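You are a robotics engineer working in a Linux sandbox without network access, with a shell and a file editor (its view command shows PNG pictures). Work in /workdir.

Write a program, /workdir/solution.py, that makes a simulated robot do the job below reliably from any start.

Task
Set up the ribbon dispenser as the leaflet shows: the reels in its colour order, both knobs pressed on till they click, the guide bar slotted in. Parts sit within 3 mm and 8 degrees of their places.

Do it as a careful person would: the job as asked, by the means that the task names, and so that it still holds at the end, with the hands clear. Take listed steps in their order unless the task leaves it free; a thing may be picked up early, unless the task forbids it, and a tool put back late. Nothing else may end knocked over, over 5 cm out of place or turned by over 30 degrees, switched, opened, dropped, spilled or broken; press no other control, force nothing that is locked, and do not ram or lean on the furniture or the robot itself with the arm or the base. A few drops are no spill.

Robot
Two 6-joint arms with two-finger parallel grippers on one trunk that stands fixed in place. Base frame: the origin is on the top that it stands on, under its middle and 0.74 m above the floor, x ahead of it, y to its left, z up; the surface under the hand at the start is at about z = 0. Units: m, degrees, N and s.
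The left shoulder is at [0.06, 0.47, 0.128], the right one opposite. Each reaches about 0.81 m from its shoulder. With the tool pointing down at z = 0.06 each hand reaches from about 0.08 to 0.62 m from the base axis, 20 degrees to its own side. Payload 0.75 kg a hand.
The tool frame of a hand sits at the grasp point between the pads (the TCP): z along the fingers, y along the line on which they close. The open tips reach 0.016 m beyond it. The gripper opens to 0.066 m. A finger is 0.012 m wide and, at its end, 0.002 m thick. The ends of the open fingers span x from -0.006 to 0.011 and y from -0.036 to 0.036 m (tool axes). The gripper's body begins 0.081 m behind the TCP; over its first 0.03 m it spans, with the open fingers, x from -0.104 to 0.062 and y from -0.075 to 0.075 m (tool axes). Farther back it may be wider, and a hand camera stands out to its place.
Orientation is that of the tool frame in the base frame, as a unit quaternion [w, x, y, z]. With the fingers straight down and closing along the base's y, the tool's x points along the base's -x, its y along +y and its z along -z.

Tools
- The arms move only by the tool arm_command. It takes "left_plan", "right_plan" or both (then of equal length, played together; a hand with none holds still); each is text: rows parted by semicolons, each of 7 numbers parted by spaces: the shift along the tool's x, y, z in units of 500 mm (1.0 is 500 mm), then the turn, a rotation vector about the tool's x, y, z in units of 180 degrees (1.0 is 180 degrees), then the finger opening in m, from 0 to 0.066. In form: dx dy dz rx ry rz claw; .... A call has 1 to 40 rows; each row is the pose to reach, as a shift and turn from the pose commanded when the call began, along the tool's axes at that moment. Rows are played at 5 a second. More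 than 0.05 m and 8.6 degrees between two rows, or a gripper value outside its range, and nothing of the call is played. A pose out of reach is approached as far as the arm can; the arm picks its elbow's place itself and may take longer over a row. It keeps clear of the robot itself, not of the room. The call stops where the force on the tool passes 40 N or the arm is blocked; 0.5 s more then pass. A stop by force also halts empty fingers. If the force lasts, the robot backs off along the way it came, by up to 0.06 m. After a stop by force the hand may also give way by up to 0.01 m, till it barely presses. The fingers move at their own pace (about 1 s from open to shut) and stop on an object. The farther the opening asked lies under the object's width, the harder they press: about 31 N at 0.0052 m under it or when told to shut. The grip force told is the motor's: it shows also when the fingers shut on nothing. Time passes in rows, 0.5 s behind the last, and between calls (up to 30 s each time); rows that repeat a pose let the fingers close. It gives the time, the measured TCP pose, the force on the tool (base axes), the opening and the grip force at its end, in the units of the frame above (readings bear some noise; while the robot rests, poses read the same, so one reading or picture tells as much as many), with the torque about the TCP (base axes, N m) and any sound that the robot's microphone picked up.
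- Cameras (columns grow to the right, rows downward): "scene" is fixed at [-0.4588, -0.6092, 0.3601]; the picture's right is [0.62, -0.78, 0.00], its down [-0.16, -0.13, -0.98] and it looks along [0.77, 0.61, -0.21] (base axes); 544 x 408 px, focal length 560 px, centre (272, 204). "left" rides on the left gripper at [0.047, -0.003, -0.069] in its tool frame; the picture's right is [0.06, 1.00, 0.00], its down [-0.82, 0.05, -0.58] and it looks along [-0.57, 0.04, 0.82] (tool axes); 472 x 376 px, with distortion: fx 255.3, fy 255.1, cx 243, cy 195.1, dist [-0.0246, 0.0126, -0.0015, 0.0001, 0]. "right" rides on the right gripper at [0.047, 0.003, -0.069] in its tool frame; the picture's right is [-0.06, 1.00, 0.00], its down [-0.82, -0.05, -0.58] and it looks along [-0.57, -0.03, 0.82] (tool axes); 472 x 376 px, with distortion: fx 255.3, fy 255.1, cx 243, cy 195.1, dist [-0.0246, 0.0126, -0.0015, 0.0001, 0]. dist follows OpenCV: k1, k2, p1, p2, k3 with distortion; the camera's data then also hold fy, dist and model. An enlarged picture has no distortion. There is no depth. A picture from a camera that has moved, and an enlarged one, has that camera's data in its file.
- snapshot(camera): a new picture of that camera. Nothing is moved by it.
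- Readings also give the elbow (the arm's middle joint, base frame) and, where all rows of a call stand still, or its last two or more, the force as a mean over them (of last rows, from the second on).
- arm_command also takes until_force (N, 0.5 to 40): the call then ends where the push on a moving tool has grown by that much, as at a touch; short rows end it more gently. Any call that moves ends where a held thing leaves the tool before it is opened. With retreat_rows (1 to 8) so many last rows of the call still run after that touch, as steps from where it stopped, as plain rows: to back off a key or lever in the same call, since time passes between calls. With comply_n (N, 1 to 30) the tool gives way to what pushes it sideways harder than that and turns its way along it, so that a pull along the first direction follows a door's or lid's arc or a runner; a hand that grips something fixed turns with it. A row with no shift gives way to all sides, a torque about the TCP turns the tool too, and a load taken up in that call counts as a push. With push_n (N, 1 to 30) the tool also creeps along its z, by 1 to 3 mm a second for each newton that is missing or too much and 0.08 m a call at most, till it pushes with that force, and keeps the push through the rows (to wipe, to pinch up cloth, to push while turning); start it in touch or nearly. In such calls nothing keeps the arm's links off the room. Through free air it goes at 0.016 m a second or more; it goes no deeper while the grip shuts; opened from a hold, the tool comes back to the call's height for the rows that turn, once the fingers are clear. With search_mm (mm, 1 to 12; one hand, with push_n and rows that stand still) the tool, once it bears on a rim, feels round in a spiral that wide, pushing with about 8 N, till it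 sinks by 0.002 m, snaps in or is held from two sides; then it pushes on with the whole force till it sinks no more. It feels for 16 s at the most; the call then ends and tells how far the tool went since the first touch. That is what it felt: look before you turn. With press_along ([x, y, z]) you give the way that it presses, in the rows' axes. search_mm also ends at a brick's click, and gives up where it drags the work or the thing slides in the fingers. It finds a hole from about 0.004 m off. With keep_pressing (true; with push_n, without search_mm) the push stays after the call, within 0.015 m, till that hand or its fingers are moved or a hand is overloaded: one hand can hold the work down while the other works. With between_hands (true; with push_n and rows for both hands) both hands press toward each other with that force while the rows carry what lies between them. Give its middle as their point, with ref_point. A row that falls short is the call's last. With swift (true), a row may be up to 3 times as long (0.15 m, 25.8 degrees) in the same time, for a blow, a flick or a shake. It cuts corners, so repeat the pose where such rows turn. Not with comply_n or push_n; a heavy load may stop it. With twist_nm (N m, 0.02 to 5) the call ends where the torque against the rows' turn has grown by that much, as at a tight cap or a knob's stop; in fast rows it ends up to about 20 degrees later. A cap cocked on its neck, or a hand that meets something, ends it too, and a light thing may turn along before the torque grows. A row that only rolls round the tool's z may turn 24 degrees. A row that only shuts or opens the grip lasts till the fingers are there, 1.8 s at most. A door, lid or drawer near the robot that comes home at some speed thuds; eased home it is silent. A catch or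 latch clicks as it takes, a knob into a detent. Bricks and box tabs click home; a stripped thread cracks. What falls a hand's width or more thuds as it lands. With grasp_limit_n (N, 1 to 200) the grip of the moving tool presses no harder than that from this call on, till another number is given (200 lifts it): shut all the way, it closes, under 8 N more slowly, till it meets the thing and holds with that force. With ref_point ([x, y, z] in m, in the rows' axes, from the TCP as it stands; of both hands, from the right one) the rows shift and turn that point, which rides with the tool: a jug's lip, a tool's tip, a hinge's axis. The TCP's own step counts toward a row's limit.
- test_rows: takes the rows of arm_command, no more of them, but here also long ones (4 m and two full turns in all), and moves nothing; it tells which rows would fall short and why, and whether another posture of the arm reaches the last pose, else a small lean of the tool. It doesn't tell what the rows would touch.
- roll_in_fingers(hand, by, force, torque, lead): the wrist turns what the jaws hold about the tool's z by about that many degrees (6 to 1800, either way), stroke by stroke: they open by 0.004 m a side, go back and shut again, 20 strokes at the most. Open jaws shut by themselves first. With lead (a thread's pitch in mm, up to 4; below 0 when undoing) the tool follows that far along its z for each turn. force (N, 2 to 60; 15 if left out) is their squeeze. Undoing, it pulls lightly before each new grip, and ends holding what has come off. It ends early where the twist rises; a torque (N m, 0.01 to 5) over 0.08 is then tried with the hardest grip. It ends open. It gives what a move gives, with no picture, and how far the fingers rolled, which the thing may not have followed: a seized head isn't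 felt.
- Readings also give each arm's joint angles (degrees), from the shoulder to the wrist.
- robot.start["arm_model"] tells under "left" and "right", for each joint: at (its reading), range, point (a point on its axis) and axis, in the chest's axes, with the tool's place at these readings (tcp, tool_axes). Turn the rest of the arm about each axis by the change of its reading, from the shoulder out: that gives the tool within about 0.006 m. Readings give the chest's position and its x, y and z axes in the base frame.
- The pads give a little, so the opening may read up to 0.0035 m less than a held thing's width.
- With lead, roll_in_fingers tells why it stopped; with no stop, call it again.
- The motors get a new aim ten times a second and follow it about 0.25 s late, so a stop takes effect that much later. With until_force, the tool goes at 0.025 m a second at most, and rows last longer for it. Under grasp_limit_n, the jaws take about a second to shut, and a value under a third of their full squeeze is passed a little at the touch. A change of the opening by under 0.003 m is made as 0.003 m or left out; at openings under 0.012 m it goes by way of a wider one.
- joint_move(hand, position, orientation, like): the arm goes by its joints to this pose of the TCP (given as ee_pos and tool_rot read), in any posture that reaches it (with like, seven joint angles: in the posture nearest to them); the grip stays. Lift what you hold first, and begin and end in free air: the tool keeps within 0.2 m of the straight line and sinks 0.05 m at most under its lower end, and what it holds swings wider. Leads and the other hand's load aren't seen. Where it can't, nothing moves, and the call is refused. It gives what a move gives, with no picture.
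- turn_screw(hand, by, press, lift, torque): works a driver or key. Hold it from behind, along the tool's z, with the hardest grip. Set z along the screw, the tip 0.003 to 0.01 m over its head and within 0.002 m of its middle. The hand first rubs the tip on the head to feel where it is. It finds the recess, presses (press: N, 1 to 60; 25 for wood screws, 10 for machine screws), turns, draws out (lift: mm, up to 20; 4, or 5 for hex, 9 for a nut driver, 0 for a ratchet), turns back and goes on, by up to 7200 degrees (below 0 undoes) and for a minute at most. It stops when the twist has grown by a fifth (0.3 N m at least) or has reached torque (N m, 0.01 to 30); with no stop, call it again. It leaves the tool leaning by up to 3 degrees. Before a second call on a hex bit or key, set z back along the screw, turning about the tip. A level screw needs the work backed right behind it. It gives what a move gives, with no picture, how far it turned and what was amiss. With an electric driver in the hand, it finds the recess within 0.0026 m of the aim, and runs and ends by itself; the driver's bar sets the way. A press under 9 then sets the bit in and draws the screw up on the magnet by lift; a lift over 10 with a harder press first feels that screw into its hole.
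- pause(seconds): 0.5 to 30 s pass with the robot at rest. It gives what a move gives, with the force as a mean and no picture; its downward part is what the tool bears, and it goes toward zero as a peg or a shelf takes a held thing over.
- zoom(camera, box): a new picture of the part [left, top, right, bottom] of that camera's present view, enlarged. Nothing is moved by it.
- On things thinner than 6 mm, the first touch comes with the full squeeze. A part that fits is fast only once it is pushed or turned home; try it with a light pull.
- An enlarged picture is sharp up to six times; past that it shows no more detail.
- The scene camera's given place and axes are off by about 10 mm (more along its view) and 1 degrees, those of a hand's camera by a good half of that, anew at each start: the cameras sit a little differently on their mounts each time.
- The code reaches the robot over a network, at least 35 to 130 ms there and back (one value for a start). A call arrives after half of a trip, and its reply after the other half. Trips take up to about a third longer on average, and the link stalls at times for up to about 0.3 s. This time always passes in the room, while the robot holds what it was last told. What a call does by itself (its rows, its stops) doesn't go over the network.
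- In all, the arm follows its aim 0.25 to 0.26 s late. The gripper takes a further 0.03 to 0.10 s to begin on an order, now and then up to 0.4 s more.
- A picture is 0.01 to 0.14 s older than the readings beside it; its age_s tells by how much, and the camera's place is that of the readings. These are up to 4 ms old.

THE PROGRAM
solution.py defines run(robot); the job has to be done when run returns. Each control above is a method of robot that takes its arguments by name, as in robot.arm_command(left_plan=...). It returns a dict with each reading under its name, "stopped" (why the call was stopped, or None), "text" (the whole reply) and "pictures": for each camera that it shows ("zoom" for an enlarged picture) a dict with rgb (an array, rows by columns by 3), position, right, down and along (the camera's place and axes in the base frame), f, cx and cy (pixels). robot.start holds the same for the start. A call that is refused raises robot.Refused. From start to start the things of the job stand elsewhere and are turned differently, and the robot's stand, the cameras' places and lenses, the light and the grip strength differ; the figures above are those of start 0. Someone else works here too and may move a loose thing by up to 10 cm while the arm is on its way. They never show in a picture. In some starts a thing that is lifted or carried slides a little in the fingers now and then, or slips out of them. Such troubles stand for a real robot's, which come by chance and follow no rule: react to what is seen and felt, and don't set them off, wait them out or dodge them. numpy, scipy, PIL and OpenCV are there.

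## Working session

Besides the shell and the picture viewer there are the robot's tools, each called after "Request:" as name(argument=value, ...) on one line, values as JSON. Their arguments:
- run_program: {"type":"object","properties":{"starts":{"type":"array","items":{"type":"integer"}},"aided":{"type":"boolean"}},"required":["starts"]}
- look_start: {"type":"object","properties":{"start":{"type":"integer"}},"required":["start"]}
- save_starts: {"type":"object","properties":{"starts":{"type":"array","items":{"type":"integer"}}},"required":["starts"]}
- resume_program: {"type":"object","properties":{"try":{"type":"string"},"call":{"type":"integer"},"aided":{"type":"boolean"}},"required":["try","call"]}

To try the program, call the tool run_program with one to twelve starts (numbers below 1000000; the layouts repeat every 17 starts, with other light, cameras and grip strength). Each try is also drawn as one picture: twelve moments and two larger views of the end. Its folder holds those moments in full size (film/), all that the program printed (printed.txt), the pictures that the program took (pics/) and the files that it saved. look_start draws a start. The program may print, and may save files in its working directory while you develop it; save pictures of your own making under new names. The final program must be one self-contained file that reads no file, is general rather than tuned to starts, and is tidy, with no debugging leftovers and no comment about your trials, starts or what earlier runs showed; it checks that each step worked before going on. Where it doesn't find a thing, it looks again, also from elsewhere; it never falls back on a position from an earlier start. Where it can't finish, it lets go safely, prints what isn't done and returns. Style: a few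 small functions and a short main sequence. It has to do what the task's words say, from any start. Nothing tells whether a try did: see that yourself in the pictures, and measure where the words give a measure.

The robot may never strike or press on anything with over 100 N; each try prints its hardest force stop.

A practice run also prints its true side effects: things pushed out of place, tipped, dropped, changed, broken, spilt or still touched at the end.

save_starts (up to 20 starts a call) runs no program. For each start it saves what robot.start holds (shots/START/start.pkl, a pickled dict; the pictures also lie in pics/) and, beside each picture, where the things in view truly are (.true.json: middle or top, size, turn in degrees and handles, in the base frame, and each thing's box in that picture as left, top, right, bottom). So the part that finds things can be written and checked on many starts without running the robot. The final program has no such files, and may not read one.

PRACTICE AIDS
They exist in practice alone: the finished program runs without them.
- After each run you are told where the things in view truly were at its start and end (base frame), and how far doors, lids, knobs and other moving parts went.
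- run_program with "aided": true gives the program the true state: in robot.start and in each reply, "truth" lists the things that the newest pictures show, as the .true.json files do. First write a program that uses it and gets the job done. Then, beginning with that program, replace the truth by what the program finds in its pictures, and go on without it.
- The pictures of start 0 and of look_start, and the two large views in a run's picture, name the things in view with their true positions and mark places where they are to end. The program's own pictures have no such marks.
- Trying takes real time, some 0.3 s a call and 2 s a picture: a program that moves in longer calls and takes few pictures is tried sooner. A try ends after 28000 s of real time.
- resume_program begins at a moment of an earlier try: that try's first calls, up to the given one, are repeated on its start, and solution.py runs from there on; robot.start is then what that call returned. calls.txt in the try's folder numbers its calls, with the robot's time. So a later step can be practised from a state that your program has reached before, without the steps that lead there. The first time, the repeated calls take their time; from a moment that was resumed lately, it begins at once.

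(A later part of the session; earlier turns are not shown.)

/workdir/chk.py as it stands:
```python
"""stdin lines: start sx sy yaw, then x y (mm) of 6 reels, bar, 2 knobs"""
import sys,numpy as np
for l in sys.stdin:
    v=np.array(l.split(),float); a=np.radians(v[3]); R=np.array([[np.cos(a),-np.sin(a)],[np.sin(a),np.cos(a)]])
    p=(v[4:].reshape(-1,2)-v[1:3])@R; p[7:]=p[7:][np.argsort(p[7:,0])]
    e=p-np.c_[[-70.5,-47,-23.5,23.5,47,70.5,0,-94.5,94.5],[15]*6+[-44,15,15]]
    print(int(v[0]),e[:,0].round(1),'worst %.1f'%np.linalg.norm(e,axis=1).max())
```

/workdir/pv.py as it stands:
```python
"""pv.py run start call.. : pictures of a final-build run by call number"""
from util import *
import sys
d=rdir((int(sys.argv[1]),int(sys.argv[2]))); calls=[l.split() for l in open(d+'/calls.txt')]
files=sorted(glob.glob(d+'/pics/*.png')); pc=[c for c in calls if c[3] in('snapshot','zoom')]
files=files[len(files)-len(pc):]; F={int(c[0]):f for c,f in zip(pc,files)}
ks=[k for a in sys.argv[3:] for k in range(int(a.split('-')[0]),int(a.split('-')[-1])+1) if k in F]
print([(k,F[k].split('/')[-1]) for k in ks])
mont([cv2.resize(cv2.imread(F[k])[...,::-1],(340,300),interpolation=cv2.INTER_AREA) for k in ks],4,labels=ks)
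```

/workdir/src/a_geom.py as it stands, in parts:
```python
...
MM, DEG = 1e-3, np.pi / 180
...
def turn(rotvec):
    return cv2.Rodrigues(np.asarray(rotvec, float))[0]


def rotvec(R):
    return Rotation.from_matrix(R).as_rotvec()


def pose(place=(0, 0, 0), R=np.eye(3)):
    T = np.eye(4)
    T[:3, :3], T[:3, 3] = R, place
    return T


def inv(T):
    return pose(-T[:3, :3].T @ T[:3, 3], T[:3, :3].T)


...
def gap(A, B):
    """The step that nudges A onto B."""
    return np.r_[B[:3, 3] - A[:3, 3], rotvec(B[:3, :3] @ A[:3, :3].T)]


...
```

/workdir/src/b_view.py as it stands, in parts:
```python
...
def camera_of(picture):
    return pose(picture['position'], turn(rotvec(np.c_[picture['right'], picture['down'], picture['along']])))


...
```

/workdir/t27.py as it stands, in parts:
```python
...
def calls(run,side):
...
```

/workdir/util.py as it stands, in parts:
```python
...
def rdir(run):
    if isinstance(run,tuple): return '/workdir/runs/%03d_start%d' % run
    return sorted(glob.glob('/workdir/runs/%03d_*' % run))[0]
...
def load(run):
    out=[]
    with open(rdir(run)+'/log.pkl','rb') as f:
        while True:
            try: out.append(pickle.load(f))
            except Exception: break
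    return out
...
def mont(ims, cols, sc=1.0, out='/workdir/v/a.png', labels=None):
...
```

Request:
run_program(starts=[112,117,118,119,120,121,122,123,124,125,126,127], aided=false)

```text
start 112: the program ran to its end; ended at 761 s after 557 calls; force stops 0; side effects: none; picture: runs/026_start112/film.png
truly, at the start (base frame, m): dispenser stand middle [0.277, 0.101, 0.051], turned 9.0 degrees; ribbon reel middle [0.296, 0.43, 0.042], turned 32.0 degrees; ribbon reel middle [0.313, -0.252, 0.042], turned 169.0 degrees; ribbon reel middle [0.397, 0.193, 0.023], turned -159.0 degrees; ribbon reel middle [0.413, -0.156, 0.042], turned -37.0 degrees; ribbon reel middle [0.395, 0.53, 0.011], turned -76.0 degrees; ribbon reel middle [0.438, -0.302, 0.042], turned -58.0 degrees; guide bar middle [0.238, -0.203, 0.028], turned -80.0 degrees; end knob middle [0.304, 0.28, 0.029], turned 5.0 degrees; end knob middle [0.281, -0.126, 0.029], turned -170.0 degrees; reel and bar board middle [0.317, -0.19, 0.013], turned -80.0 degrees; ribbon dispenser leaflet middle [0.566, 0.038, 0.133], turned -89.0 degrees; reel board middle [0.322, 0.351, 0.01], turned -85.0 degrees
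truly, at the end (base frame, m): dispenser stand middle [0.275, 0.105, 0.051], turned 10.0 degrees; ribbon reel middle [0.202, 0.106, 0.083], turned -170.0 degrees; ribbon reel middle [0.226, 0.111, 0.083], turned 10.0 degrees; ribbon reel middle [0.249, 0.115, 0.083], turned 11.0 degrees; ribbon reel middle [0.295, 0.123, 0.083], turned -170.0 degrees; ribbon reel middle [0.317, 0.127, 0.083], turned 10.0 degrees; ribbon reel middle [0.341, 0.132, 0.083], turned 10.0 degrees; guide bar middle [0.283, 0.062, 0.045], turned -170.0 degrees; end knob middle [0.365, 0.136, 0.084], turned 100.0 degrees; end knob middle [0.179, 0.102, 0.084], turned 100.0 degrees; reel board middle [0.321, 0.351, 0.01], turned -85.0 degrees; reel and bar board middle [0.316, -0.19, 0.013], turned -80.0 degrees
The dispenser is set up.

start 117: the program ran to its end; ended at 644 s after 480 calls; force stops 0; side effects: none; picture: runs/026_start117/film.png
truly, at the start (base frame, m): dispenser stand middle [0.257, 0.053, 0.051], turned -4.0 degrees; ribbon reel middle [0.392, 0.137, 0.011], turned -86.0 degrees; ribbon reel middle [0.395, -0.125, 0.011], turned -94.0 degrees; ribbon reel middle [0.427, 0.335, 0.042], turned -105.0 degrees; ribbon reel middle [0.589, -0.359, 0.027], turned 87.0 degrees; ribbon reel middle [0.299, 0.438, 0.042], turned 132.0 degrees; ribbon reel middle [0.367, -0.309, 0.043], turned -69.0 degrees; guide bar middle [0.244, -0.31, 0.028], turned -88.0 degrees; end knob middle [0.297, 0.237, 0.029], turned 1.0 degrees; end knob middle [0.296, -0.239, 0.029], turned -178.0 degrees; ribbon dispenser leaflet middle [0.572, -0.021, 0.133], turned -92.0 degrees; reel and bar board middle [0.324, -0.307, 0.013], turned -88.0 degrees; reel board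 middle [0.321, 0.307, 0.01], turned -89.0 degrees
truly, at the end (base frame, m): dispenser stand middle [0.26, 0.053, 0.051], turned -4.0 degrees; ribbon reel middle [0.19, 0.073, 0.083], turned 177.0 degrees; ribbon reel middle [0.214, 0.071, 0.083], turned -4.0 degrees; ribbon reel middle [0.237, 0.07, 0.083], turned -4.0 degrees; ribbon reel middle [0.285, 0.066, 0.083], turned -4.0 degrees; ribbon reel middle [0.308, 0.065, 0.083], turned 176.0 degrees; ribbon reel middle [0.331, 0.063, 0.083], turned -4.0 degrees; guide bar middle [0.256, 0.009, 0.045], turned 176.0 degrees; end knob middle [0.166, 0.074, 0.084], turned 86.0 degrees; end knob middle [0.355, 0.061, 0.084], turned 86.0 degrees; reel and bar board middle [0.323, -0.307, 0.013], turned -88.0 degrees; reel board middle [0.317, 0.307, 0.01], turned -90.0 degrees
The dispenser is set up.

start 118: the program ran to its end; ended at 812 s after 637 calls; force stops 0; side effects: none; picture: runs/026_start118/film.png
truly, at the start (base frame, m): dispenser stand middle [0.271, 0.043, 0.051], turned 8.0 degrees; ribbon reel middle [0.306, 0.526, 0.011], turned -131.0 degrees; ribbon reel middle [0.412, -0.157, 0.021], turned -157.0 degrees; ribbon reel middle [0.405, 0.222, 0.018], turned 171.0 degrees; ribbon reel middle [0.255, -0.317, 0.042], turned -153.0 degrees; ribbon reel middle [0.27, 0.423, 0.042], turned 85.0 degrees; ribbon reel middle [0.259, -0.097, 0.042], turned -1.0 degrees; guide bar middle [0.195, -0.22, 0.028], turned -90.0 degrees; end knob middle [0.247, 0.281, 0.029], turned -2.0 degrees; end knob middle [0.251, -0.15, 0.029], turned 180.0 degrees; ribbon dispenser leaflet middle [0.525, 0.065, 0.133], turned -90.0 degrees; reel and bar board middle [0.275, -0.22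, 0.013], turned -90.0 degrees; reel board middle [0.274, 0.349, 0.01], turned -92.0 degrees
truly, at the end (base frame, m): dispenser stand middle [0.269, 0.043, 0.051], turned 9.0 degrees; ribbon reel middle [0.197, 0.047, 0.083], turned 9.0 degrees; ribbon reel middle [0.221, 0.05, 0.083], turned 9.0 degrees; ribbon reel middle [0.244, 0.054, 0.083], turned 9.0 degrees; ribbon reel middle [0.29, 0.061, 0.083], turned -172.0 degrees; ribbon reel middle [0.314, 0.065, 0.083], turned -171.0 degrees; ribbon reel middle [0.336, 0.069, 0.083], turned 9.0 degrees; guide bar middle [0.276, -0.001, 0.045], turned -171.0 degrees; end knob middle [0.36, 0.072, 0.084], turned 99.0 degrees; end knob middle [0.173, 0.043, 0.084], turned 99.0 degrees; reel board middle [0.274, 0.35, 0.01], turned -93.0 degrees; reel and bar board middle [0.273, -0.22, 0.013], turned -89.0 degrees
The dispenser is set up.

start 119: the program ran to its end; ended at 654 s after 475 calls; force stops 0; side effects: none; picture: runs/026_start119/film.png
truly, at the start (base frame, m): dispenser stand middle [0.293, 0.051, 0.051], turned -88.0 degrees; ribbon reel middle [0.375, 0.477, 0.042], turned 132.0 degrees; ribbon reel middle [0.377, -0.143, 0.042], turned -49.0 degrees; ribbon reel middle [0.237, 0.474, 0.042], turned -138.0 degrees; ribbon reel middle [0.3, -0.414, 0.011], turned 129.0 degrees; ribbon reel middle [0.329, 0.387, 0.043], turned -107.0 degrees; ribbon reel middle [0.358, -0.264, 0.042], turned 176.0 degrees; guide bar middle [0.184, -0.219, 0.028], turned -95.0 degrees; end knob middle [0.257, 0.294, 0.029], turned -2.0 degrees; end knob middle [0.245, -0.154, 0.029], turned 175.0 degrees; ribbon dispenser leaflet middle [0.519, 0.061, 0.133], turned -91.0 degrees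; reel and bar board middle [0.263, -0.226, 0.013], turned -95.0 degrees; reel board middle [0.284, 0.363, 0.01], turned -93.0 degrees
truly, at the end (base frame, m): dispenser stand middle [0.293, 0.05, 0.051], turned -88.0 degrees; ribbon reel middle [0.306, 0.122, 0.083], turned -88.0 degrees; ribbon reel middle [0.307, 0.097, 0.083], turned -88.0 degrees; ribbon reel middle [0.308, 0.075, 0.083], turned 92.0 degrees; ribbon reel middle [0.309, 0.028, 0.083], turned 92.0 degrees; ribbon reel middle [0.31, 0.004, 0.083], turned 92.0 degrees; ribbon reel middle [0.311, -0.018, 0.083], turned -88.0 degrees; guide bar middle [0.249, 0.049, 0.045], turned -88.0 degrees; end knob middle [0.305, 0.145, 0.084], turned 2.0 degrees; end knob middle [0.312, -0.043, 0.084], turned -178.0 degrees; reel board middle [0.284, 0.363, 0.01], turned -93.0 degrees; reel and bar board middle [0.26, -0.225, 0.013], turned -94.0 degrees
The dispenser is set up.

start 120: the program ran to its end; ended at 740 s after 525 calls; force stops 0; side effects: none; picture: runs/026_start120/film.png
truly, at the start (base frame, m): dispenser stand middle [0.296, 0.065, 0.051], turned 174.0 degrees; ribbon reel middle [0.39, 0.402, 0.042], turned -51.0 degrees; ribbon reel middle [0.243, -0.304, 0.042], turned -34.0 degrees; ribbon reel middle [0.25, 0.406, 0.042], turned -180.0 degrees; ribbon reel middle [0.253, -0.137, 0.042], turned 65.0 degrees; ribbon reel middle [0.428, 0.295, 0.011], turned -115.0 degrees; ribbon reel middle [0.411, -0.146, 0.021], turned -170.0 degrees; guide bar middle [0.195, -0.27, 0.028], turned -90.0 degrees; end knob middle [0.24, 0.256, 0.029], turned -11.0 degrees; end knob middle [0.25, -0.201, 0.029], turned 180.0 degrees; reel and bar board middle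 [0.275, -0.27, 0.013], turned -90.0 degrees; ribbon dispenser leaflet middle [0.529, -0.006, 0.133], turned -90.0 degrees; reel board middle [0.277, 0.32, 0.01], turned -101.0 degrees
truly, at the end (base frame, m): dispenser stand middle [0.296, 0.064, 0.051], turned 174.0 degrees; ribbon reel middle [0.364, 0.041, 0.083], turned -6.0 degrees; ribbon reel middle [0.342, 0.044, 0.083], turned -6.0 degrees; ribbon reel middle [0.317, 0.046, 0.083], turned 174.0 degrees; ribbon reel middle [0.271, 0.051, 0.083], turned -7.0 degrees; ribbon reel middle [0.247, 0.054, 0.083], turned -6.0 degrees; ribbon reel middle [0.224, 0.056, 0.083], turned 174.0 degrees; guide bar middle [0.3, 0.107, 0.045], turned 174.0 degrees; end knob middle [0.2, 0.059, 0.084], turned 84.0 degrees; end knob middle [0.388, 0.039, 0.084], turned 84.0 degrees; reel board middle [0.277, 0.32, 0.01], turned -101.0 degrees; reel and bar board middle [0.275, -0.27, 0.013], turned -90.0 degrees
The dispenser is set up.

start 121: the program ran to its end; ended at 680 s after 593 calls; force stops 0; side effects: none; picture: runs/026_start121/film.png
truly, at the start (base frame, m): dispenser stand middle [0.286, 0.023, 0.051], turned -46.0 degrees; ribbon reel middle [0.294, 0.413, 0.042], turned -75.0 degrees; ribbon reel middle [0.311, -0.328, 0.042], turned -62.0 degrees; ribbon reel middle [0.452, 0.208, 0.011], turned 149.0 degrees; ribbon reel middle [0.314, -0.569, 0.027], turned 172.0 degrees; ribbon reel middle [0.416, 0.379, 0.042], turned 180.0 degrees; ribbon reel middle [0.424, -0.288, 0.042], turned 34.0 degrees; guide bar middle [0.249, -0.258, 0.028], turned -92.0 degrees; end knob middle [0.286, 0.238, 0.029], turned -1.0 degrees; end knob middle [0.307, -0.19, 0.029], turned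 177.0 degrees; ribbon dispenser leaflet middle [0.575, 0.042, 0.133], turned -91.0 degrees; reel and bar board middle [0.329, -0.261, 0.013], turned -92.0 degrees; reel board middle [0.312, 0.307, 0.01], turned -91.0 degrees
truly, at the end (base frame, m): dispenser stand middle [0.341, -0.002, 0.051], turned -45.0 degrees; ribbon reel middle [0.303, 0.057, 0.083], turned -45.0 degrees; ribbon reel middle [0.319, 0.041, 0.083], turned -45.0 degrees; ribbon reel middle [0.335, 0.025, 0.083], turned -45.0 degrees; ribbon reel middle [0.367, -0.008, 0.083], turned -46.0 degrees; ribbon reel middle [0.385, -0.025, 0.083], turned -45.0 degrees; ribbon reel middle [0.4, -0.041, 0.083], turned -45.0 degrees; guide bar middle [0.31, -0.034, 0.045], turned -45.0 degrees; end knob middle [0.285, 0.075, 0.084], turned -135.0 degrees; end knob middle [0.418, -0.059, 0.084], turned 45.0 degrees; reel and bar board middle [0.328, -0.261, 0.013], turned -92.0 degrees; reel board middle [0.312, 0.307, 0.01], turned -91.0 degrees
The dispenser is set up.

start 122: the program ran to its end; ended at 898 s after 718 calls; force stops 0; side effects: none; picture: runs/026_start122/film.png
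truly, at the start (base frame, m): dispenser stand middle [0.291, 0.003, 0.051], turned 170.0 degrees; ribbon reel middle [0.414, 0.42, 0.011], turned 36.0 degrees; ribbon reel middle [0.477, -0.413, 0.042], turned 32.0 degrees; ribbon reel middle [0.349, 0.343, 0.042], turned -12.0 degrees; ribbon reel middle [0.373, -0.345, 0.042], turned -179.0 degrees; ribbon reel middle [0.459, 0.243, 0.042], turned 39.0 degrees; ribbon reel middle [0.498, -0.208, 0.024], turned 45.0 degrees; guide bar middle [0.29, -0.306, 0.028], turned -86.0 degrees; end knob middle [0.338, 0.182, 0.029], turned -2.0 degrees; end knob middle [0.34, -0.232, 0.029], turned -176.0 degrees; reel and bar board middle [0.37, -0.3, 0.013], turned -86.0 degrees; ribbon dispenser leaflet middle [0.613, 0.011, 0.133], turned -92.0 degrees; reel board middle [0.365, 0.251, 0.01], turned -92.0 degrees
truly, at the end (base frame, m): dispenser stand middle [0.288, 0.0, 0.051], turned 169.0 degrees; ribbon reel middle [0.353, -0.028, 0.083], turned 169.0 degrees; ribbon reel middle [0.33, -0.023, 0.083], turned -11.0 degrees; ribbon reel middle [0.308, -0.019, 0.083], turned -12.0 degrees; ribbon reel middle [0.262, -0.01, 0.083], turned 169.0 degrees; ribbon reel middle [0.239, -0.005, 0.083], turned 168.0 degrees; ribbon reel middle [0.216, 0.0, 0.083], turned 169.0 degrees; guide bar middle [0.296, 0.043, 0.045], turned -11.0 degrees; end knob middle [0.192, 0.005, 0.084], turned -101.0 degrees; end knob middle [0.377, -0.033, 0.084], turned 79.0 degrees; reel board middle [0.365, 0.251, 0.01], turned -92.0 degrees; reel and bar board middle [0.369, -0.3, 0.013], turned -86.0 degrees
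Trying again: something is in the way of the right hand
The dispenser is set up.

start 123: the program ran to its end; ended at 865 s after 640 calls; force stops 0; side effects: none; picture: runs/026_start123/film.png
truly, at the start (base frame, m): dispenser stand middle [0.288, 0.023, 0.051], turned 111.0 degrees; ribbon reel middle [0.282, 0.433, 0.042], turned 133.0 degrees; ribbon reel middle [0.383, -0.326, 0.042], turned 96.0 degrees; ribbon reel middle [0.451, 0.229, 0.011], turned -44.0 degrees; ribbon reel middle [0.462, -0.242, 0.011], turned -48.0 degrees; ribbon reel middle [0.468, 0.375, 0.011], turned 141.0 degrees; ribbon reel middle [0.446, -0.192, 0.011], turned 85.0 degrees; guide bar middle [0.223, -0.283, 0.028], turned -94.0 degrees; end knob middle [0.284, 0.261, 0.029], turned -5.0 degrees; end knob middle [0.283, -0.217, 0.029], turned 176.0 degrees; ribbon dispenser leaflet middle [0.571, 0.031, 0.133], turned -91.0 degrees; reel and bar board middle [0.303, -0.288, 0.013], turned -94.0 degrees; reel board middle [0.314, 0.328, 0.01], turned -95.0 degrees
truly, at the end (base frame, m): dispenser stand middle [0.288, 0.024, 0.051], turned 111.0 degrees; ribbon reel middle [0.299, -0.047, 0.083], turned 111.0 degrees; ribbon reel middle [0.291, -0.025, 0.083], turned -69.0 degrees; ribbon reel middle [0.282, -0.003, 0.083], turned 111.0 degrees; ribbon reel middle [0.266, 0.041, 0.083], turned 111.0 degrees; ribbon reel middle [0.257, 0.062, 0.083], turned 111.0 degrees; ribbon reel middle [0.249, 0.085, 0.083], turned 111.0 degrees; guide bar middle [0.329, 0.04, 0.045], turned -69.0 degrees; end knob middle [0.24, 0.107, 0.084], turned -159.0 degrees; end knob middle [0.308, -0.07, 0.084], turned 21.0 degrees; reel board middle [0.314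, 0.328, 0.01], turned -95.0 degrees; reel and bar board middle [0.302, -0.288, 0.013], turned -94.0 degrees
The dispenser is set up.

start 124: the program ran to its end; ended at 580 s after 450 calls; force stops 0; side effects: none; picture: runs/026_start124/film.png
truly, at the start (base frame, m): dispenser stand middle [0.253, -0.005, 0.051], turned 26.0 degrees; ribbon reel middle [0.383, 0.297, 0.044], turned 27.0 degrees; ribbon reel middle [0.4, -0.284, 0.042], turned -1.0 degrees; ribbon reel middle [0.295, 0.395, 0.042], turned -124.0 degrees; ribbon reel middle [0.349, -0.401, 0.042], turned 88.0 degrees; ribbon reel middle [0.418, 0.224, 0.042], turned 159.0 degrees; ribbon reel middle [0.317, -0.314, 0.042], turned -178.0 degrees; guide bar middle [0.227, -0.288, 0.028], turned -92.0 degrees; end knob middle [0.307, 0.23, 0.029], turned -5.0 degrees; end knob middle [0.284, -0.22, 0.029], turned 178.0 degrees; ribbon dispenser leaflet middle [0.58, 0.0, 0.133], turned -90.0 degrees; reel and bar board middle [0.307, -0.291, 0.013], turned -92.0 degrees; reel board middle [0.337, 0.297, 0.01], turned -95.0 degrees
truly, at the end (base frame, m): dispenser stand middle [0.253, -0.005, 0.051], turned 25.0 degrees; ribbon reel middle [0.182, -0.022, 0.083], turned -155.0 degrees; ribbon reel middle [0.204, -0.012, 0.083], turned -155.0 degrees; ribbon reel middle [0.225, -0.002, 0.083], turned 25.0 degrees; ribbon reel middle [0.267, 0.018, 0.083], turned 25.0 degrees; ribbon reel middle [0.289, 0.028, 0.083], turned 25.0 degrees; ribbon reel middle [0.311, 0.039, 0.083], turned -155.0 degrees; guide bar middle [0.272, -0.045, 0.045], turned -155.0 degrees; end knob middle [0.332, 0.049, 0.084], turned 115.0 degrees; end knob middle [0.161, -0.032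, 0.084], turned 115.0 degrees; reel and bar board middle [0.306, -0.29, 0.013], turned -92.0 degrees; reel board middle [0.337, 0.297, 0.01], turned -95.0 degrees
The dispenser is set up.

start 125: the program ran to its end; ended at 669 s after 537 calls; force stops 0; side effects: none; picture: runs/026_start125/film.png
truly, at the start (base frame, m): dispenser stand middle [0.303, 0.016, 0.051], turned 167.0 degrees; ribbon reel middle [0.325, 0.481, 0.042], turned -130.0 degrees; ribbon reel middle [0.472, -0.28, 0.042], turned -9.0 degrees; ribbon reel middle [0.332, 0.247, 0.042], turned -84.0 degrees; ribbon reel middle [0.356, -0.234, 0.042], turned 102.0 degrees; ribbon reel middle [0.427, 0.409, 0.042], turned -175.0 degrees; ribbon reel middle [0.368, -0.319, 0.042], turned 136.0 degrees; guide bar middle [0.298, -0.27, 0.028], turned -82.0 degrees; end knob middle [0.33, 0.286, 0.029], turned 4.0 degrees; end knob middle [0.344, -0.194, 0.029], turned -173.0 degrees; ribbon dispenser leaflet middle [0.621, 0.02, 0.133], turned -90.0 degrees; reel and bar board middle [0.378, -0.26, 0.013], turned -82.0 degrees; reel board middle [0.351, 0.357, 0.01], turned -87.0 degrees
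truly, at the end (base frame, m): dispenser stand middle [0.302, 0.017, 0.051], turned 167.0 degrees; ribbon reel middle [0.368, -0.014, 0.083], turned -13.0 degrees; ribbon reel middle [0.344, -0.008, 0.083], turned -13.0 degrees; ribbon reel middle [0.322, -0.003, 0.083], turned -13.0 degrees; ribbon reel middle [0.276, 0.007, 0.083], turned -13.0 degrees; ribbon reel middle [0.253, 0.013, 0.083], turned -13.0 degrees; ribbon reel middle [0.231, 0.018, 0.083], turned -13.0 degrees; guide bar middle [0.313, 0.059, 0.045], turned -13.0 degrees; end knob middle [0.207, 0.023, 0.084], turned -103.0 degrees; end knob middle [0.391, -0.019, 0.084], turned 77.0 degrees; reel board middle [0.351, 0.357, 0.01], turned -87.0 degrees; reel and bar board middle [0.378, -0.26, 0.013], turned -82.0 degrees
The dispenser is set up.

start 126: the program ran to its end; ended at 698 s after 541 calls; force stops 0; side effects: none; picture: runs/026_start126/film.png
truly, at the start (base frame, m): dispenser stand middle [0.282, 0.036, 0.051], turned 30.0 degrees; ribbon reel middle [0.44, 0.429, 0.042], turned -130.0 degrees; ribbon reel middle [0.293, -0.336, 0.042], turned 134.0 degrees; ribbon reel middle [0.39, 0.215, 0.042], turned 177.0 degrees; ribbon reel middle [0.378, -0.508, 0.027], turned -12.0 degrees; ribbon reel middle [0.406, 0.331, 0.042], turned -65.0 degrees; ribbon reel middle [0.37, -0.145, 0.042], turned -90.0 degrees; guide bar middle [0.245, -0.22, 0.028], turned -90.0 degrees; end knob middle [0.284, 0.284, 0.029], turned -9.0 degrees; end knob middle [0.301, -0.15, 0.029], turned 180.0 degrees; ribbon dispenser leaflet middle [0.57, 0.046, 0.133], turned -92.0 degrees; reel and bar board middle [0.325, -0.22, 0.013], turned -90.0 degrees; reel board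 middle [0.319, 0.349, 0.01], turned -99.0 degrees
truly, at the end (base frame, m): dispenser stand middle [0.213, 0.097, 0.051], turned -4.0 degrees; ribbon reel middle [0.145, 0.117, 0.083], turned -4.0 degrees; ribbon reel middle [0.167, 0.115, 0.083], turned 175.0 degrees; ribbon reel middle [0.192, 0.113, 0.083], turned -4.0 degrees; ribbon reel middle [0.237, 0.11, 0.083], turned -4.0 degrees; ribbon reel middle [0.259, 0.108, 0.083], turned -4.0 degrees; ribbon reel middle [0.283, 0.106, 0.083], turned 176.0 degrees; guide bar middle [0.21, 0.053, 0.045], turned 176.0 degrees; end knob middle [0.308, 0.104, 0.084], turned 86.0 degrees; end knob middle [0.12, 0.119, 0.084], turned -94.0 degrees; reel board middle [0.319, 0.349, 0.01], turned -99.0 degrees; reel and bar board middle [0.325, -0.22, 0.013], turned -90.0 degrees
Trying again: the stand is not where it was
The dispenser is set up.

start 127: the program ran to its end; ended at 641 s after 530 calls; force stops 0; side effects: none; picture: runs/026_start127/film.png
truly, at the start (base frame, m): dispenser stand middle [0.28, 0.051, 0.051], turned -95.0 degrees; ribbon reel middle [0.344, 0.483, 0.042], turned 132.0 degrees; ribbon reel middle [0.259, -0.223, 0.042], turned 66.0 degrees; ribbon reel middle [0.383, 0.395, 0.042], turned 168.0 degrees; ribbon reel middle [0.432, -0.305, 0.011], turned 2.0 degrees; ribbon reel middle [0.262, 0.478, 0.042], turned -56.0 degrees; ribbon reel middle [0.541, -0.255, 0.027], turned 95.0 degrees; guide bar middle [0.2, -0.229, 0.028], turned -94.0 degrees; end knob middle [0.24, 0.295, 0.029], turned -9.0 degrees; end knob middle [0.26, -0.163, 0.029], turned 176.0 degrees; ribbon dispenser leaflet middle [0.525, 0.065, 0.133], turned -90.0 degrees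; reel and bar board middle [0.28, -0.234, 0.013], turned -94.0 degrees; reel board middle [0.276, 0.359, 0.01], turned -100.0 degrees
truly, at the end (base frame, m): dispenser stand middle [0.291, 0.077, 0.051], turned -91.0 degrees; ribbon reel middle [0.307, 0.148, 0.083], turned 89.0 degrees; ribbon reel middle [0.307, 0.123, 0.083], turned 89.0 degrees; ribbon reel middle [0.307, 0.1, 0.083], turned 89.0 degrees; ribbon reel middle [0.306, 0.053, 0.083], turned 89.0 degrees; ribbon reel middle [0.306, 0.03, 0.083], turned -91.0 degrees; ribbon reel middle [0.305, 0.006, 0.083], turned 89.0 degrees; guide bar middle [0.247, 0.078, 0.045], turned -91.0 degrees; end knob middle [0.308, 0.171, 0.084], turned 179.0 degrees; end knob middle [0.305, -0.018, 0.084], turned -1.0 degrees; reel board middle [0.275, 0.359, 0.01], turned -100.0 degrees; reel and bar board middle [0.28, -0.234, 0.013], turned -93.0 degrees
The dispenser is set up.
```

```bash
cd /workdir
python3 chk.py <<'EOF'
112 275 105 10 202 106 226 111 249 115 295 123 317 127 341 132 283 62 365 136 179 102
117 260 53 -4 190 73 214 71 237 70 285 66 308 65 331 63 256 9 166 74 355 61
118 269 43 9 197 47 221 50 244 54 290 61 314 65 336 69 276 -1 360 72 173 43
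119 293 50 -88 306 122 307 97 308 75 309 28 310 4 311 -18 249 49 305 145 312 -43
120 296 64 174 364 41 342 44 317 46 271 51 247 54 224 56 300 107 200 59 388 39
121 341 -2 -45 303 57 319 41 335 25 367 -8 385 -25 400 -41 310 -34 285 75 418 -59
122 288 0 169 353 -28 330 -23 308 -19 262 -10 239 -5 216 0 296 43 192 5 377 -33
123 288 24 111 299 -47 291 -25 282 -3 266 41 257 62 249 85 329 40 240 107 308 -70
124 253 -5 25 182 -22 204 -12 225 -2 267 18 289 28 311 39 272 -45 332 49 161 -32
125 302 17 167 368 -14 344 -8 322 -3 276 7 253 13 231 18 313 59 207 23 391 -19
126 213 97 -4 145 117 167 115 192 113 237 110 259 108 283 106 210 53 308 104 120 119
127 291 77 -91 307 148 307 123 307 100 306 53 306 30 305 6 247 78 308 171 305 -18
EOF
python3 - <<'EOF' 2>&1 | head
from util import *
for s in (121,126,127):
    fs=sorted(glob.glob('runs/026_start%d/film/*.png'%s)); print([f.split('/')[-1] for f in fs][:14], cv2.imread(fs[0]).shape)
    print([l.split()[0] for l in open('runs/026_start%d/calls.txt'%s) if 'joint' in l])
EOF
ls runs/026_start126/pics | head -12 | tr '\n' ' '; cat runs/026_start126/pics/$(ls runs/026_start126/pics | grep json | sed -n 8p) | tr -d ' \n' | cut -c1-500
```

```text
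112 [-1.2 -0.2 -0.4 -0.7 -1.8 -0.8  0.4 -0.6 -0.5] worst 1.9
117 [-0.7 -0.1 -0.6  0.5  0.  -0.4 -0.9 -0.7 -0.3] worst 1.0
118 [ 0.   0.7  0.5  0.1  0.9 -0.3  0.  -0.3 -0.1] worst 0.9
119 [-1.   0.5 -1.  -1.  -0.4 -1.9 -0.5 -0.  -0.9] worst 2.0
120 [ 0.5 -0.8  0.7  0.   0.7  0.3  0.5  0.4  0.5] worst 1.0
121 [ 1.9  1.   0.2 -0.9  0.4 -1.2  0.7  0.5  0.3] worst 1.9
122 [1.4 1.4 0.2 0.1 0.1 0.2 0.4 0.8 0.7] worst 1.7
123 [ 0.3  0.2  0.4  0.3 -0.4  0.4  0.2 -0.4  0.2] worst 0.6
124 [-1.  -0.4 -0.6 -1.1 -0.4  0.7  0.3 -0.3 -0.1] worst 1.1
125 [-0.8  0.5 -0.5 -0.4 -0.2 -1.1 -1.3 -0.3 -0.6] worst 1.4
126 [ 1.3 -0.1  1.4 -0.5 -1.9 -1.3  0.1  0.2 -0.2] worst 2.0
127 [-0.8  0.7  0.2  0.2 -0.3  0.2 -0.2  0.2  0.2] worst 0.9
['00_0s.png', '01_25s.png', '02_52s.png', '03_109s.png', '04_141s.png', '05_179s.png', '06_237s.png', '07_299s.png', '08_376s.png', '09_469s.png', '10_581s.png', '11_680s.png'] (400, 640, 3)
['3', '5', '591', '592']
['00_0s.png', '01_29s.png', '02_58s.png', '03_116s.png', '04_146s.png', '05_188s.png', '06_238s.png', '07_300s.png', '08_373s.png', '09_462s.png', '10_571s.png', '11_698s.png'] (400, 640, 3)
['3', '5', '391', '392', '539', '540']
['00_0s.png', '01_28s.png', '02_55s.png', '03_112s.png', '04_144s.png', '05_187s.png', '06_224s.png', '07_277s.png', '08_345s.png', '09_431s.png', '10_538s.png', '11_641s.png'] (400, 640, 3)
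['3', '5', '527', '528']
000_left.json 000_left.png 000_right.json 000_right.png 000_scene.json 000_scene.png 010_left.json 010_left.png 012_left.json 012_left.png 015_left.json 015_left.png {"position":[0.1088,0.056,0.4086],"right":[-0.0594,0.9935,-0.0972],"down":[0.7361,0.1093,0.668],"along":[0.6742,-0.0318,-0.7379],"f":255.3,"cx":243.0,"cy":195.1,"fy":255.1,"dist":[-0.0246,0.0126,-0.0015,0.0001,0],"model":"radial","age_s":0.111}
```

```bash
cd /workdir; python3 - <<'EOF' 2>&1 | head
from util import *
ims=[];lab=[]
for s in (121,126,127):
    fs=sorted(glob.glob('runs/026_start%d/film/*.png'%s))
    for i in (0,6,7,8,9,10,11): ims.append(cv2.imread(fs[i])[150:310,200:400,::-1]); lab.append('%d %s'%(s,fs[i].split('_')[-1][:-4]))
mont(ims,7,labels=lab,out='v/b.png')
EOF
python3 pv.py 26 126 372-390 | cut -c1-200;  sed -n '366,392p' runs/026_start126/calls.txt | awk '{printf "%s:%s:%s ", $1, $2, substr($4,1,1)}'
```

```text
[(373, '409_right.png'), (374, '410_zoom.png'), (377, '413_right.png'), (378, '414_zoom.png'), (380, '416_right.png'), (381, '417_zoom.png'), (386, '422_right.png'), (387, '423_zoom.png')]
366:459.8:s 367:459.9:z 368:461.1:a 369:462.1:a 370:462.2:s 371:462.4:z 372:464.0:a 373:464.1:s 374:464.3:z 375:469.2:a 376:470.8:a 377:470.9:s 378:471.0:z 379:472.8:a 380:472.9:s 381:473.0:z 382:474.3:a 383:475.3:a 384:476.7:a 385:480.4:a 386:480.6:s 387:480.7:z 388:482.9:a 389:484.7:a 390:486.7:a 391:487.6:j 392:488.5:j 
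```

View /workdir/v/b.png

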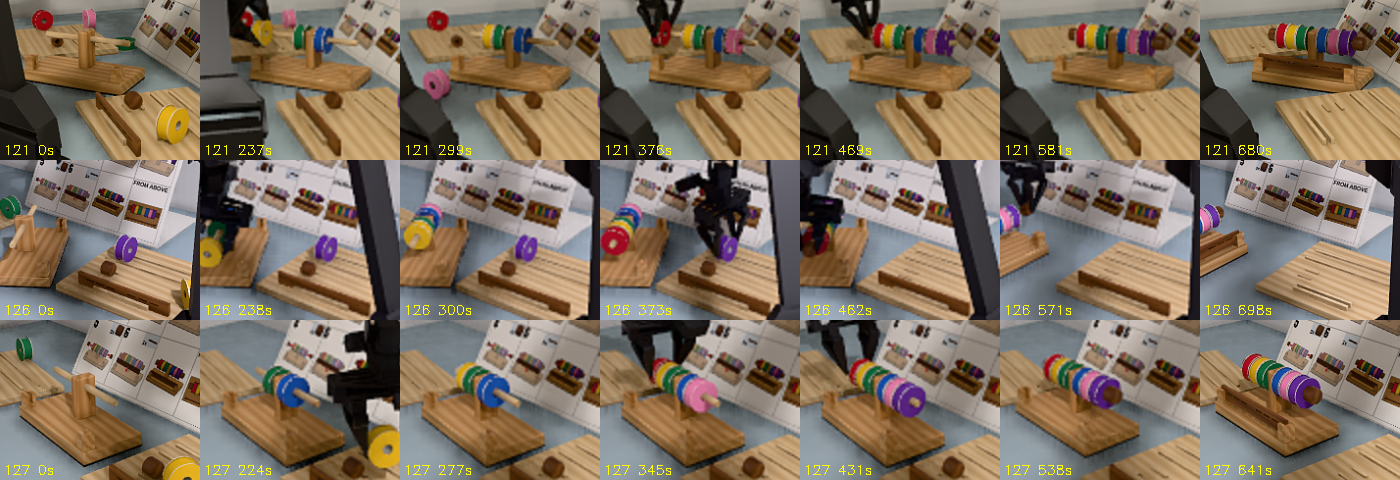

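View /workdir/v/a.png

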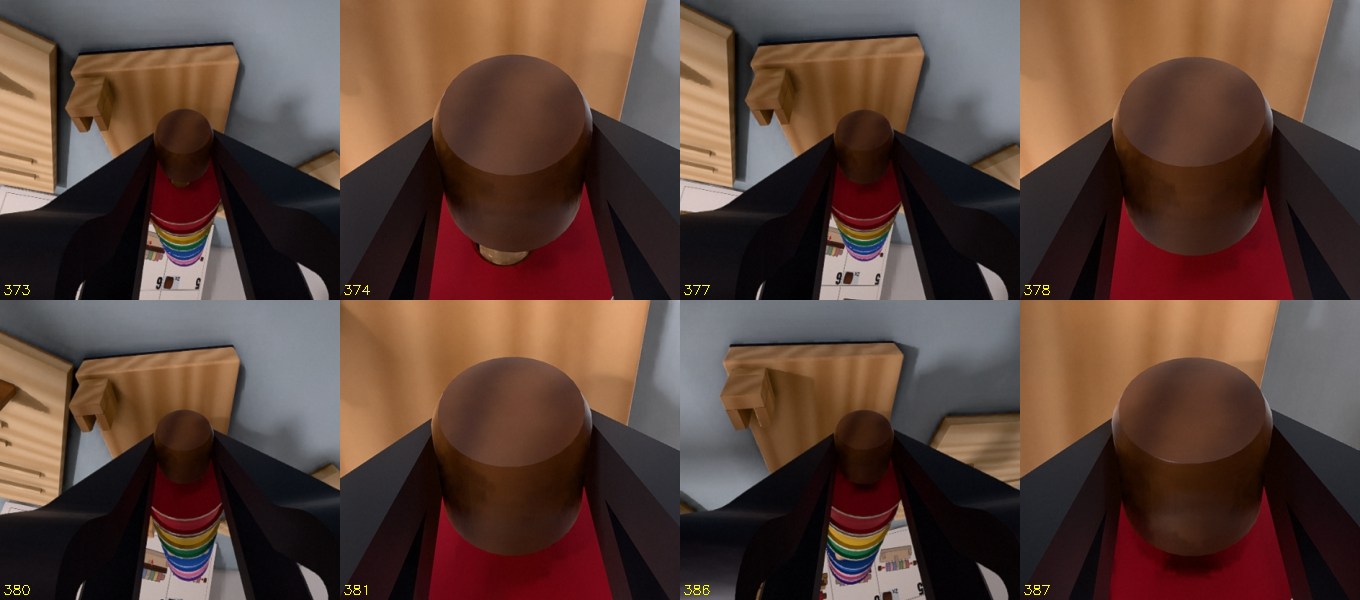

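```bash
cd /workdir; cat > tr.py <<'EOF'
"""tr.py run start c0 c1: camera positions of snapshots in a final-build run"""
from util import *
import sys,json
d=rdir((int(sys.argv[1]),int(sys.argv[2]))); calls=[l.split() for l in open(d+'/calls.txt')]
files=sorted(glob.glob(d+'/pics/*.json')); pc=[c for c in calls if c[3] in('snapshot','zoom')]
for c,f in zip(pc,files[len(files)-len(pc):]):
    if c[3]=='snapshot' and int(sys.argv[3])<=int(c[0])<=int(sys.argv[4]):
        p=np.array(json.load(open(f))['position'])*1000
        if 130<p[2]<185: print('%s%s(%d,%d,%d)'%(c[0],f.split('_')[-1][0],*p),end=' ')
        else: print('.',end=' ')
print()
EOF
python3 tr.py 26 121 280 520; python3 tr.py 26 127 270 470
```

```text
281r(347,-20,160) . . 293l(261,449,176) 296l(261,451,145) 301l(262,450,167) . 307l(229,133,166) 311l(238,125,165) 314l(229,133,167) 318l(236,124,167) 321l(228,132,166) 325l(236,125,166) 328l(243,119,166) 330l(243,119,166) 333l(262,100,165) 336l(266,97,166) . . . 351r(395,-289,157) 356r(391,-291,179) . 362r(399,-70,161) 366r(391,-63,161) 369r(388,-61,159) 373r(383,-55,161) 375r(383,-55,161) 378r(366,-40,161) 381r(361,-36,160) 384r(362,-35,162) 387r(362,-35,160) . . 399l(198,326,174) 402l(301,318,148) . 410l(297,308,141) . 416l(211,152,145) 420l(220,142,146) 423l(226,136,146) 425l(226,136,146) 428l(230,132,146) . . 440r(240,-278,168) 444r(337,-171,169) 447r(335,-164,133) 452r(334,-163,162) . 458r(398,-72,163) 462r(390,-65,162) 465r(389,-62,161) 469r(383,-58,161) 471r(383,-58,161) 474r(381,-57,161) . . . 508l(323,60,171) 512l(325,55,146) 515l(326,53,148) 
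272l(302,159,170) 275l(302,156,170) . . 287r(528,-319,152) . 295r(531,-313,141) . 301r(279,-130,151) 305r(280,-120,151) 308r(280,-112,151) 310r(280,-111,151) 313r(282,-84,151) 316r(283,-81,151) . . 328l(151,377,177) 331l(265,370,146) . 339l(257,361,140) . 345l(308,234,143) 349l(309,222,145) 352l(308,234,145) 356l(307,224,144) 359l(306,215,144) 361l(306,215,144) 364l(306,209,144) . . 376r(202,-251,169) 379r(267,-241,145) . 387r(263,-230,137) . 393r(278,-142,141) 397r(278,-130,142) 400r(279,-123,142) 402r(279,-123,142) 405r(282,-119,142) 408r(285,-114,142) 411r(288,-109,142) 414r(291,-103,142) 417r(293,-99,142) 420r(296,-94,142) 423r(298,-90,143) 426r(300,-87,143) . . . . 466l(289,129,165) 468l(290,132,167) 
```

```bash
cd /workdir; python3 tr.py 26 121 70 282; python3 tr.py 26 126 340 390
```

```text
. 75l(227,131,156) 79l(236,122,156) 82l(241,116,157) 84l(241,116,157) 87l(261,95,156) 90l(282,73,157) 93l(293,62,157) 96l(296,59,157) . . 109r(275,-557,160) . 117r(275,-556,150) . 124r(450,-132,148) 128r(441,-124,145) 131r(435,-116,146) 133r(435,-116,146) 136r(415,-95,145) 139r(395,-74,145) 142r(386,-64,145) 145r(382,-59,145) . . . 159r(322,-360,153) 164r(326,-362,178) . 170r(257,32,141) 174r(263,22,141) 177r(255,32,142) 181r(264,23,141) 184r(257,30,142) 188r(263,22,142) 191r(265,17,141) 195r(270,14,142) 197r(270,14,142) 200r(289,-8,142) 203r(302,-21,141) 206r(303,-25,143) . . 218l(371,382,176) 221l(371,380,143) 226l(369,381,165) 229l(207,1,154) . 239r(157,-56,171) 242r(155,-58,139) 247r(153,-59,162) . 253r(399,-72,161) 257r(391,-65,162) 260r(388,-62,161) 264r(383,-57,161) 266r(383,-57,161) 269r(362,-36,160) 272r(351,-23,160) 275r(346,-19,161) 278r(346,-19,160) 281r(347,-20,160) 
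. . 349r(227,-241,175) 352r(314,-229,147) . 360r(307,-218,139) . 366r(111,-44,143) 370r(121,-40,143) 373r(122,-36,143) 377r(128,-34,146) 380r(123,-40,154) 386r(58,103,149) 
```

```bash
cd /workdir && python3 - <<'EOF' 2>&1 | head
from util import *
fs=sorted(glob.glob('runs/026_start121/film/*.png'))
mont([cv2.imread(f)[20:330,90:450,::-1] for f in fs[:4]],4,labels=[f.split('_')[-1] for f in fs[:4]],out='v/b.png')
import json
for f in sorted(glob.glob('runs/026_start121/pics/*.json'))[:16]: print(f.split('/')[-1][:5],np.round(json.load(open(f))['position'],2),end=' ')
ps=sorted(glob.glob('runs/026_start121/pics/*left.png'))[:4]
mont([cv2.imread(f)[...,::-1] for f in ps],4,0.7,labels=[f.split('/')[-1] for f in ps])
EOF
```

```text
000_l [0.31 0.03 0.28] 000_r [ 0.28 -0.32  0.32] 000_s [-0.03 -0.99  0.37] 010_l [0.23 0.13 0.4 ] 012_l [0.31 0.23 0.4 ] 015_l [0.2  0.   0.41] 019_l [0.18 0.25 0.39] 023_l [0.32 0.19 0.4 ] 025_l [0.13 0.06 0.42] 029_r [ 0.22 -0.1   0.39] 032_r [ 0.14 -0.15  0.39] 034_r [ 0.37 -0.15  0.38] 038_r [ 0.2  -0.24  0.39] 042_r [ 0.16 -0.1   0.37] 044_r [ 0.39 -0.2   0.39] 048_l [0.38 0.38 0.39] 
```

View /workdir/v/b.png

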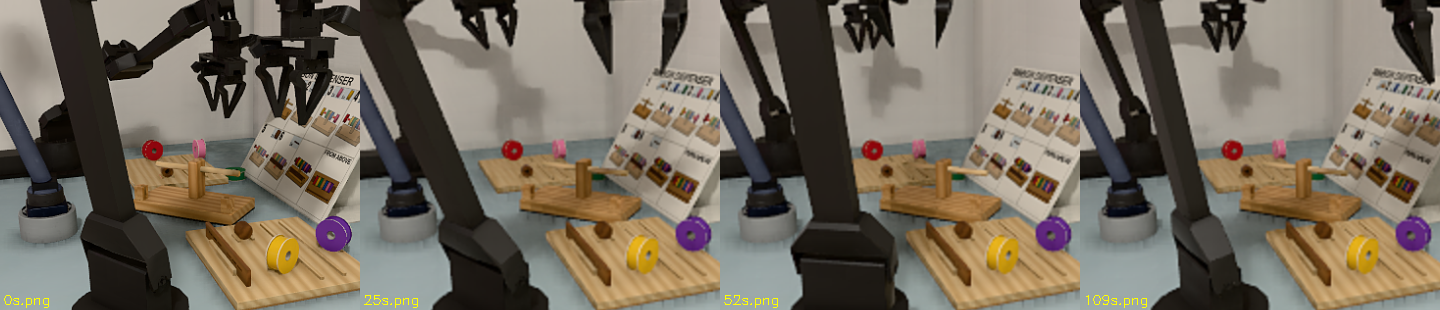

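View /workdir/v/a.png

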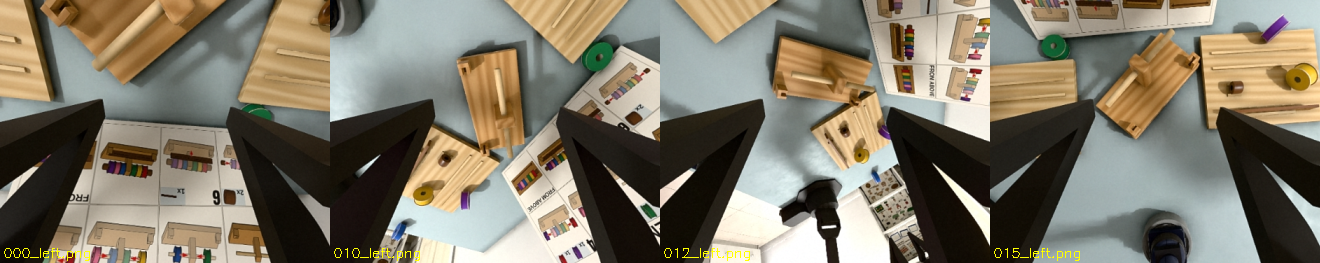

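```bash
cd /workdir; cat > t67.py <<'EOF'
from sh import *
import json
d='runs/026_start126/pics/'
def pic(n):
    f=glob.glob(d+'%03d_*.json'%n)[0]; p=json.load(open(f)); p['rgb']=cv2.imread(f[:-4]+'png')[...,::-1]; return p
M=pose((0.047,0.003,-0.069),turn(rotvec(np.c_[[-0.06,1,0],[-0.82,-0.05,-0.58],[-0.57,-0.03,0.82]])))
S=pose((0.282,0.036,0),turn(Z*30*DEG)); T0=None
if __name__=='__main__':
  for n in (402,406,409,413,416,422):
    T=inv(S)@camera_of(pic(n))@inv(M)@pose((0.003,0,0.01)); T0=T if T0 is None else T0
    print(n-36,(T[:3,3]/MM).round(1),(gap(T0,T)[3:]/DEG).round(1),T[:3,2].round(2))
EOF
python3 t67.py | head
```

```text
366 [-120.1   12.2   84.1] [0. 0. 0.] [ 0.34 -0.01 -0.94]
370 [-109.2   11.9   84.4] [0.  0.  0.5] [ 0.34 -0.01 -0.94]
373 [-106.9   14.5   83.4] [-0.2  0.8  0.8] [ 0.33 -0.01 -0.95]
377 [-100.6   13.3   86.8] [-0.3  0.2  0.9] [ 0.34 -0.01 -0.94]
380 [-114.8   10.4   87.6] [0.3 6.8 0.8] [ 0.23 -0.   -0.97]
386 [-101.   148.3   84.1] [ 12.    2.5 -28. ] [ 0.3   0.03 -0.95]
```

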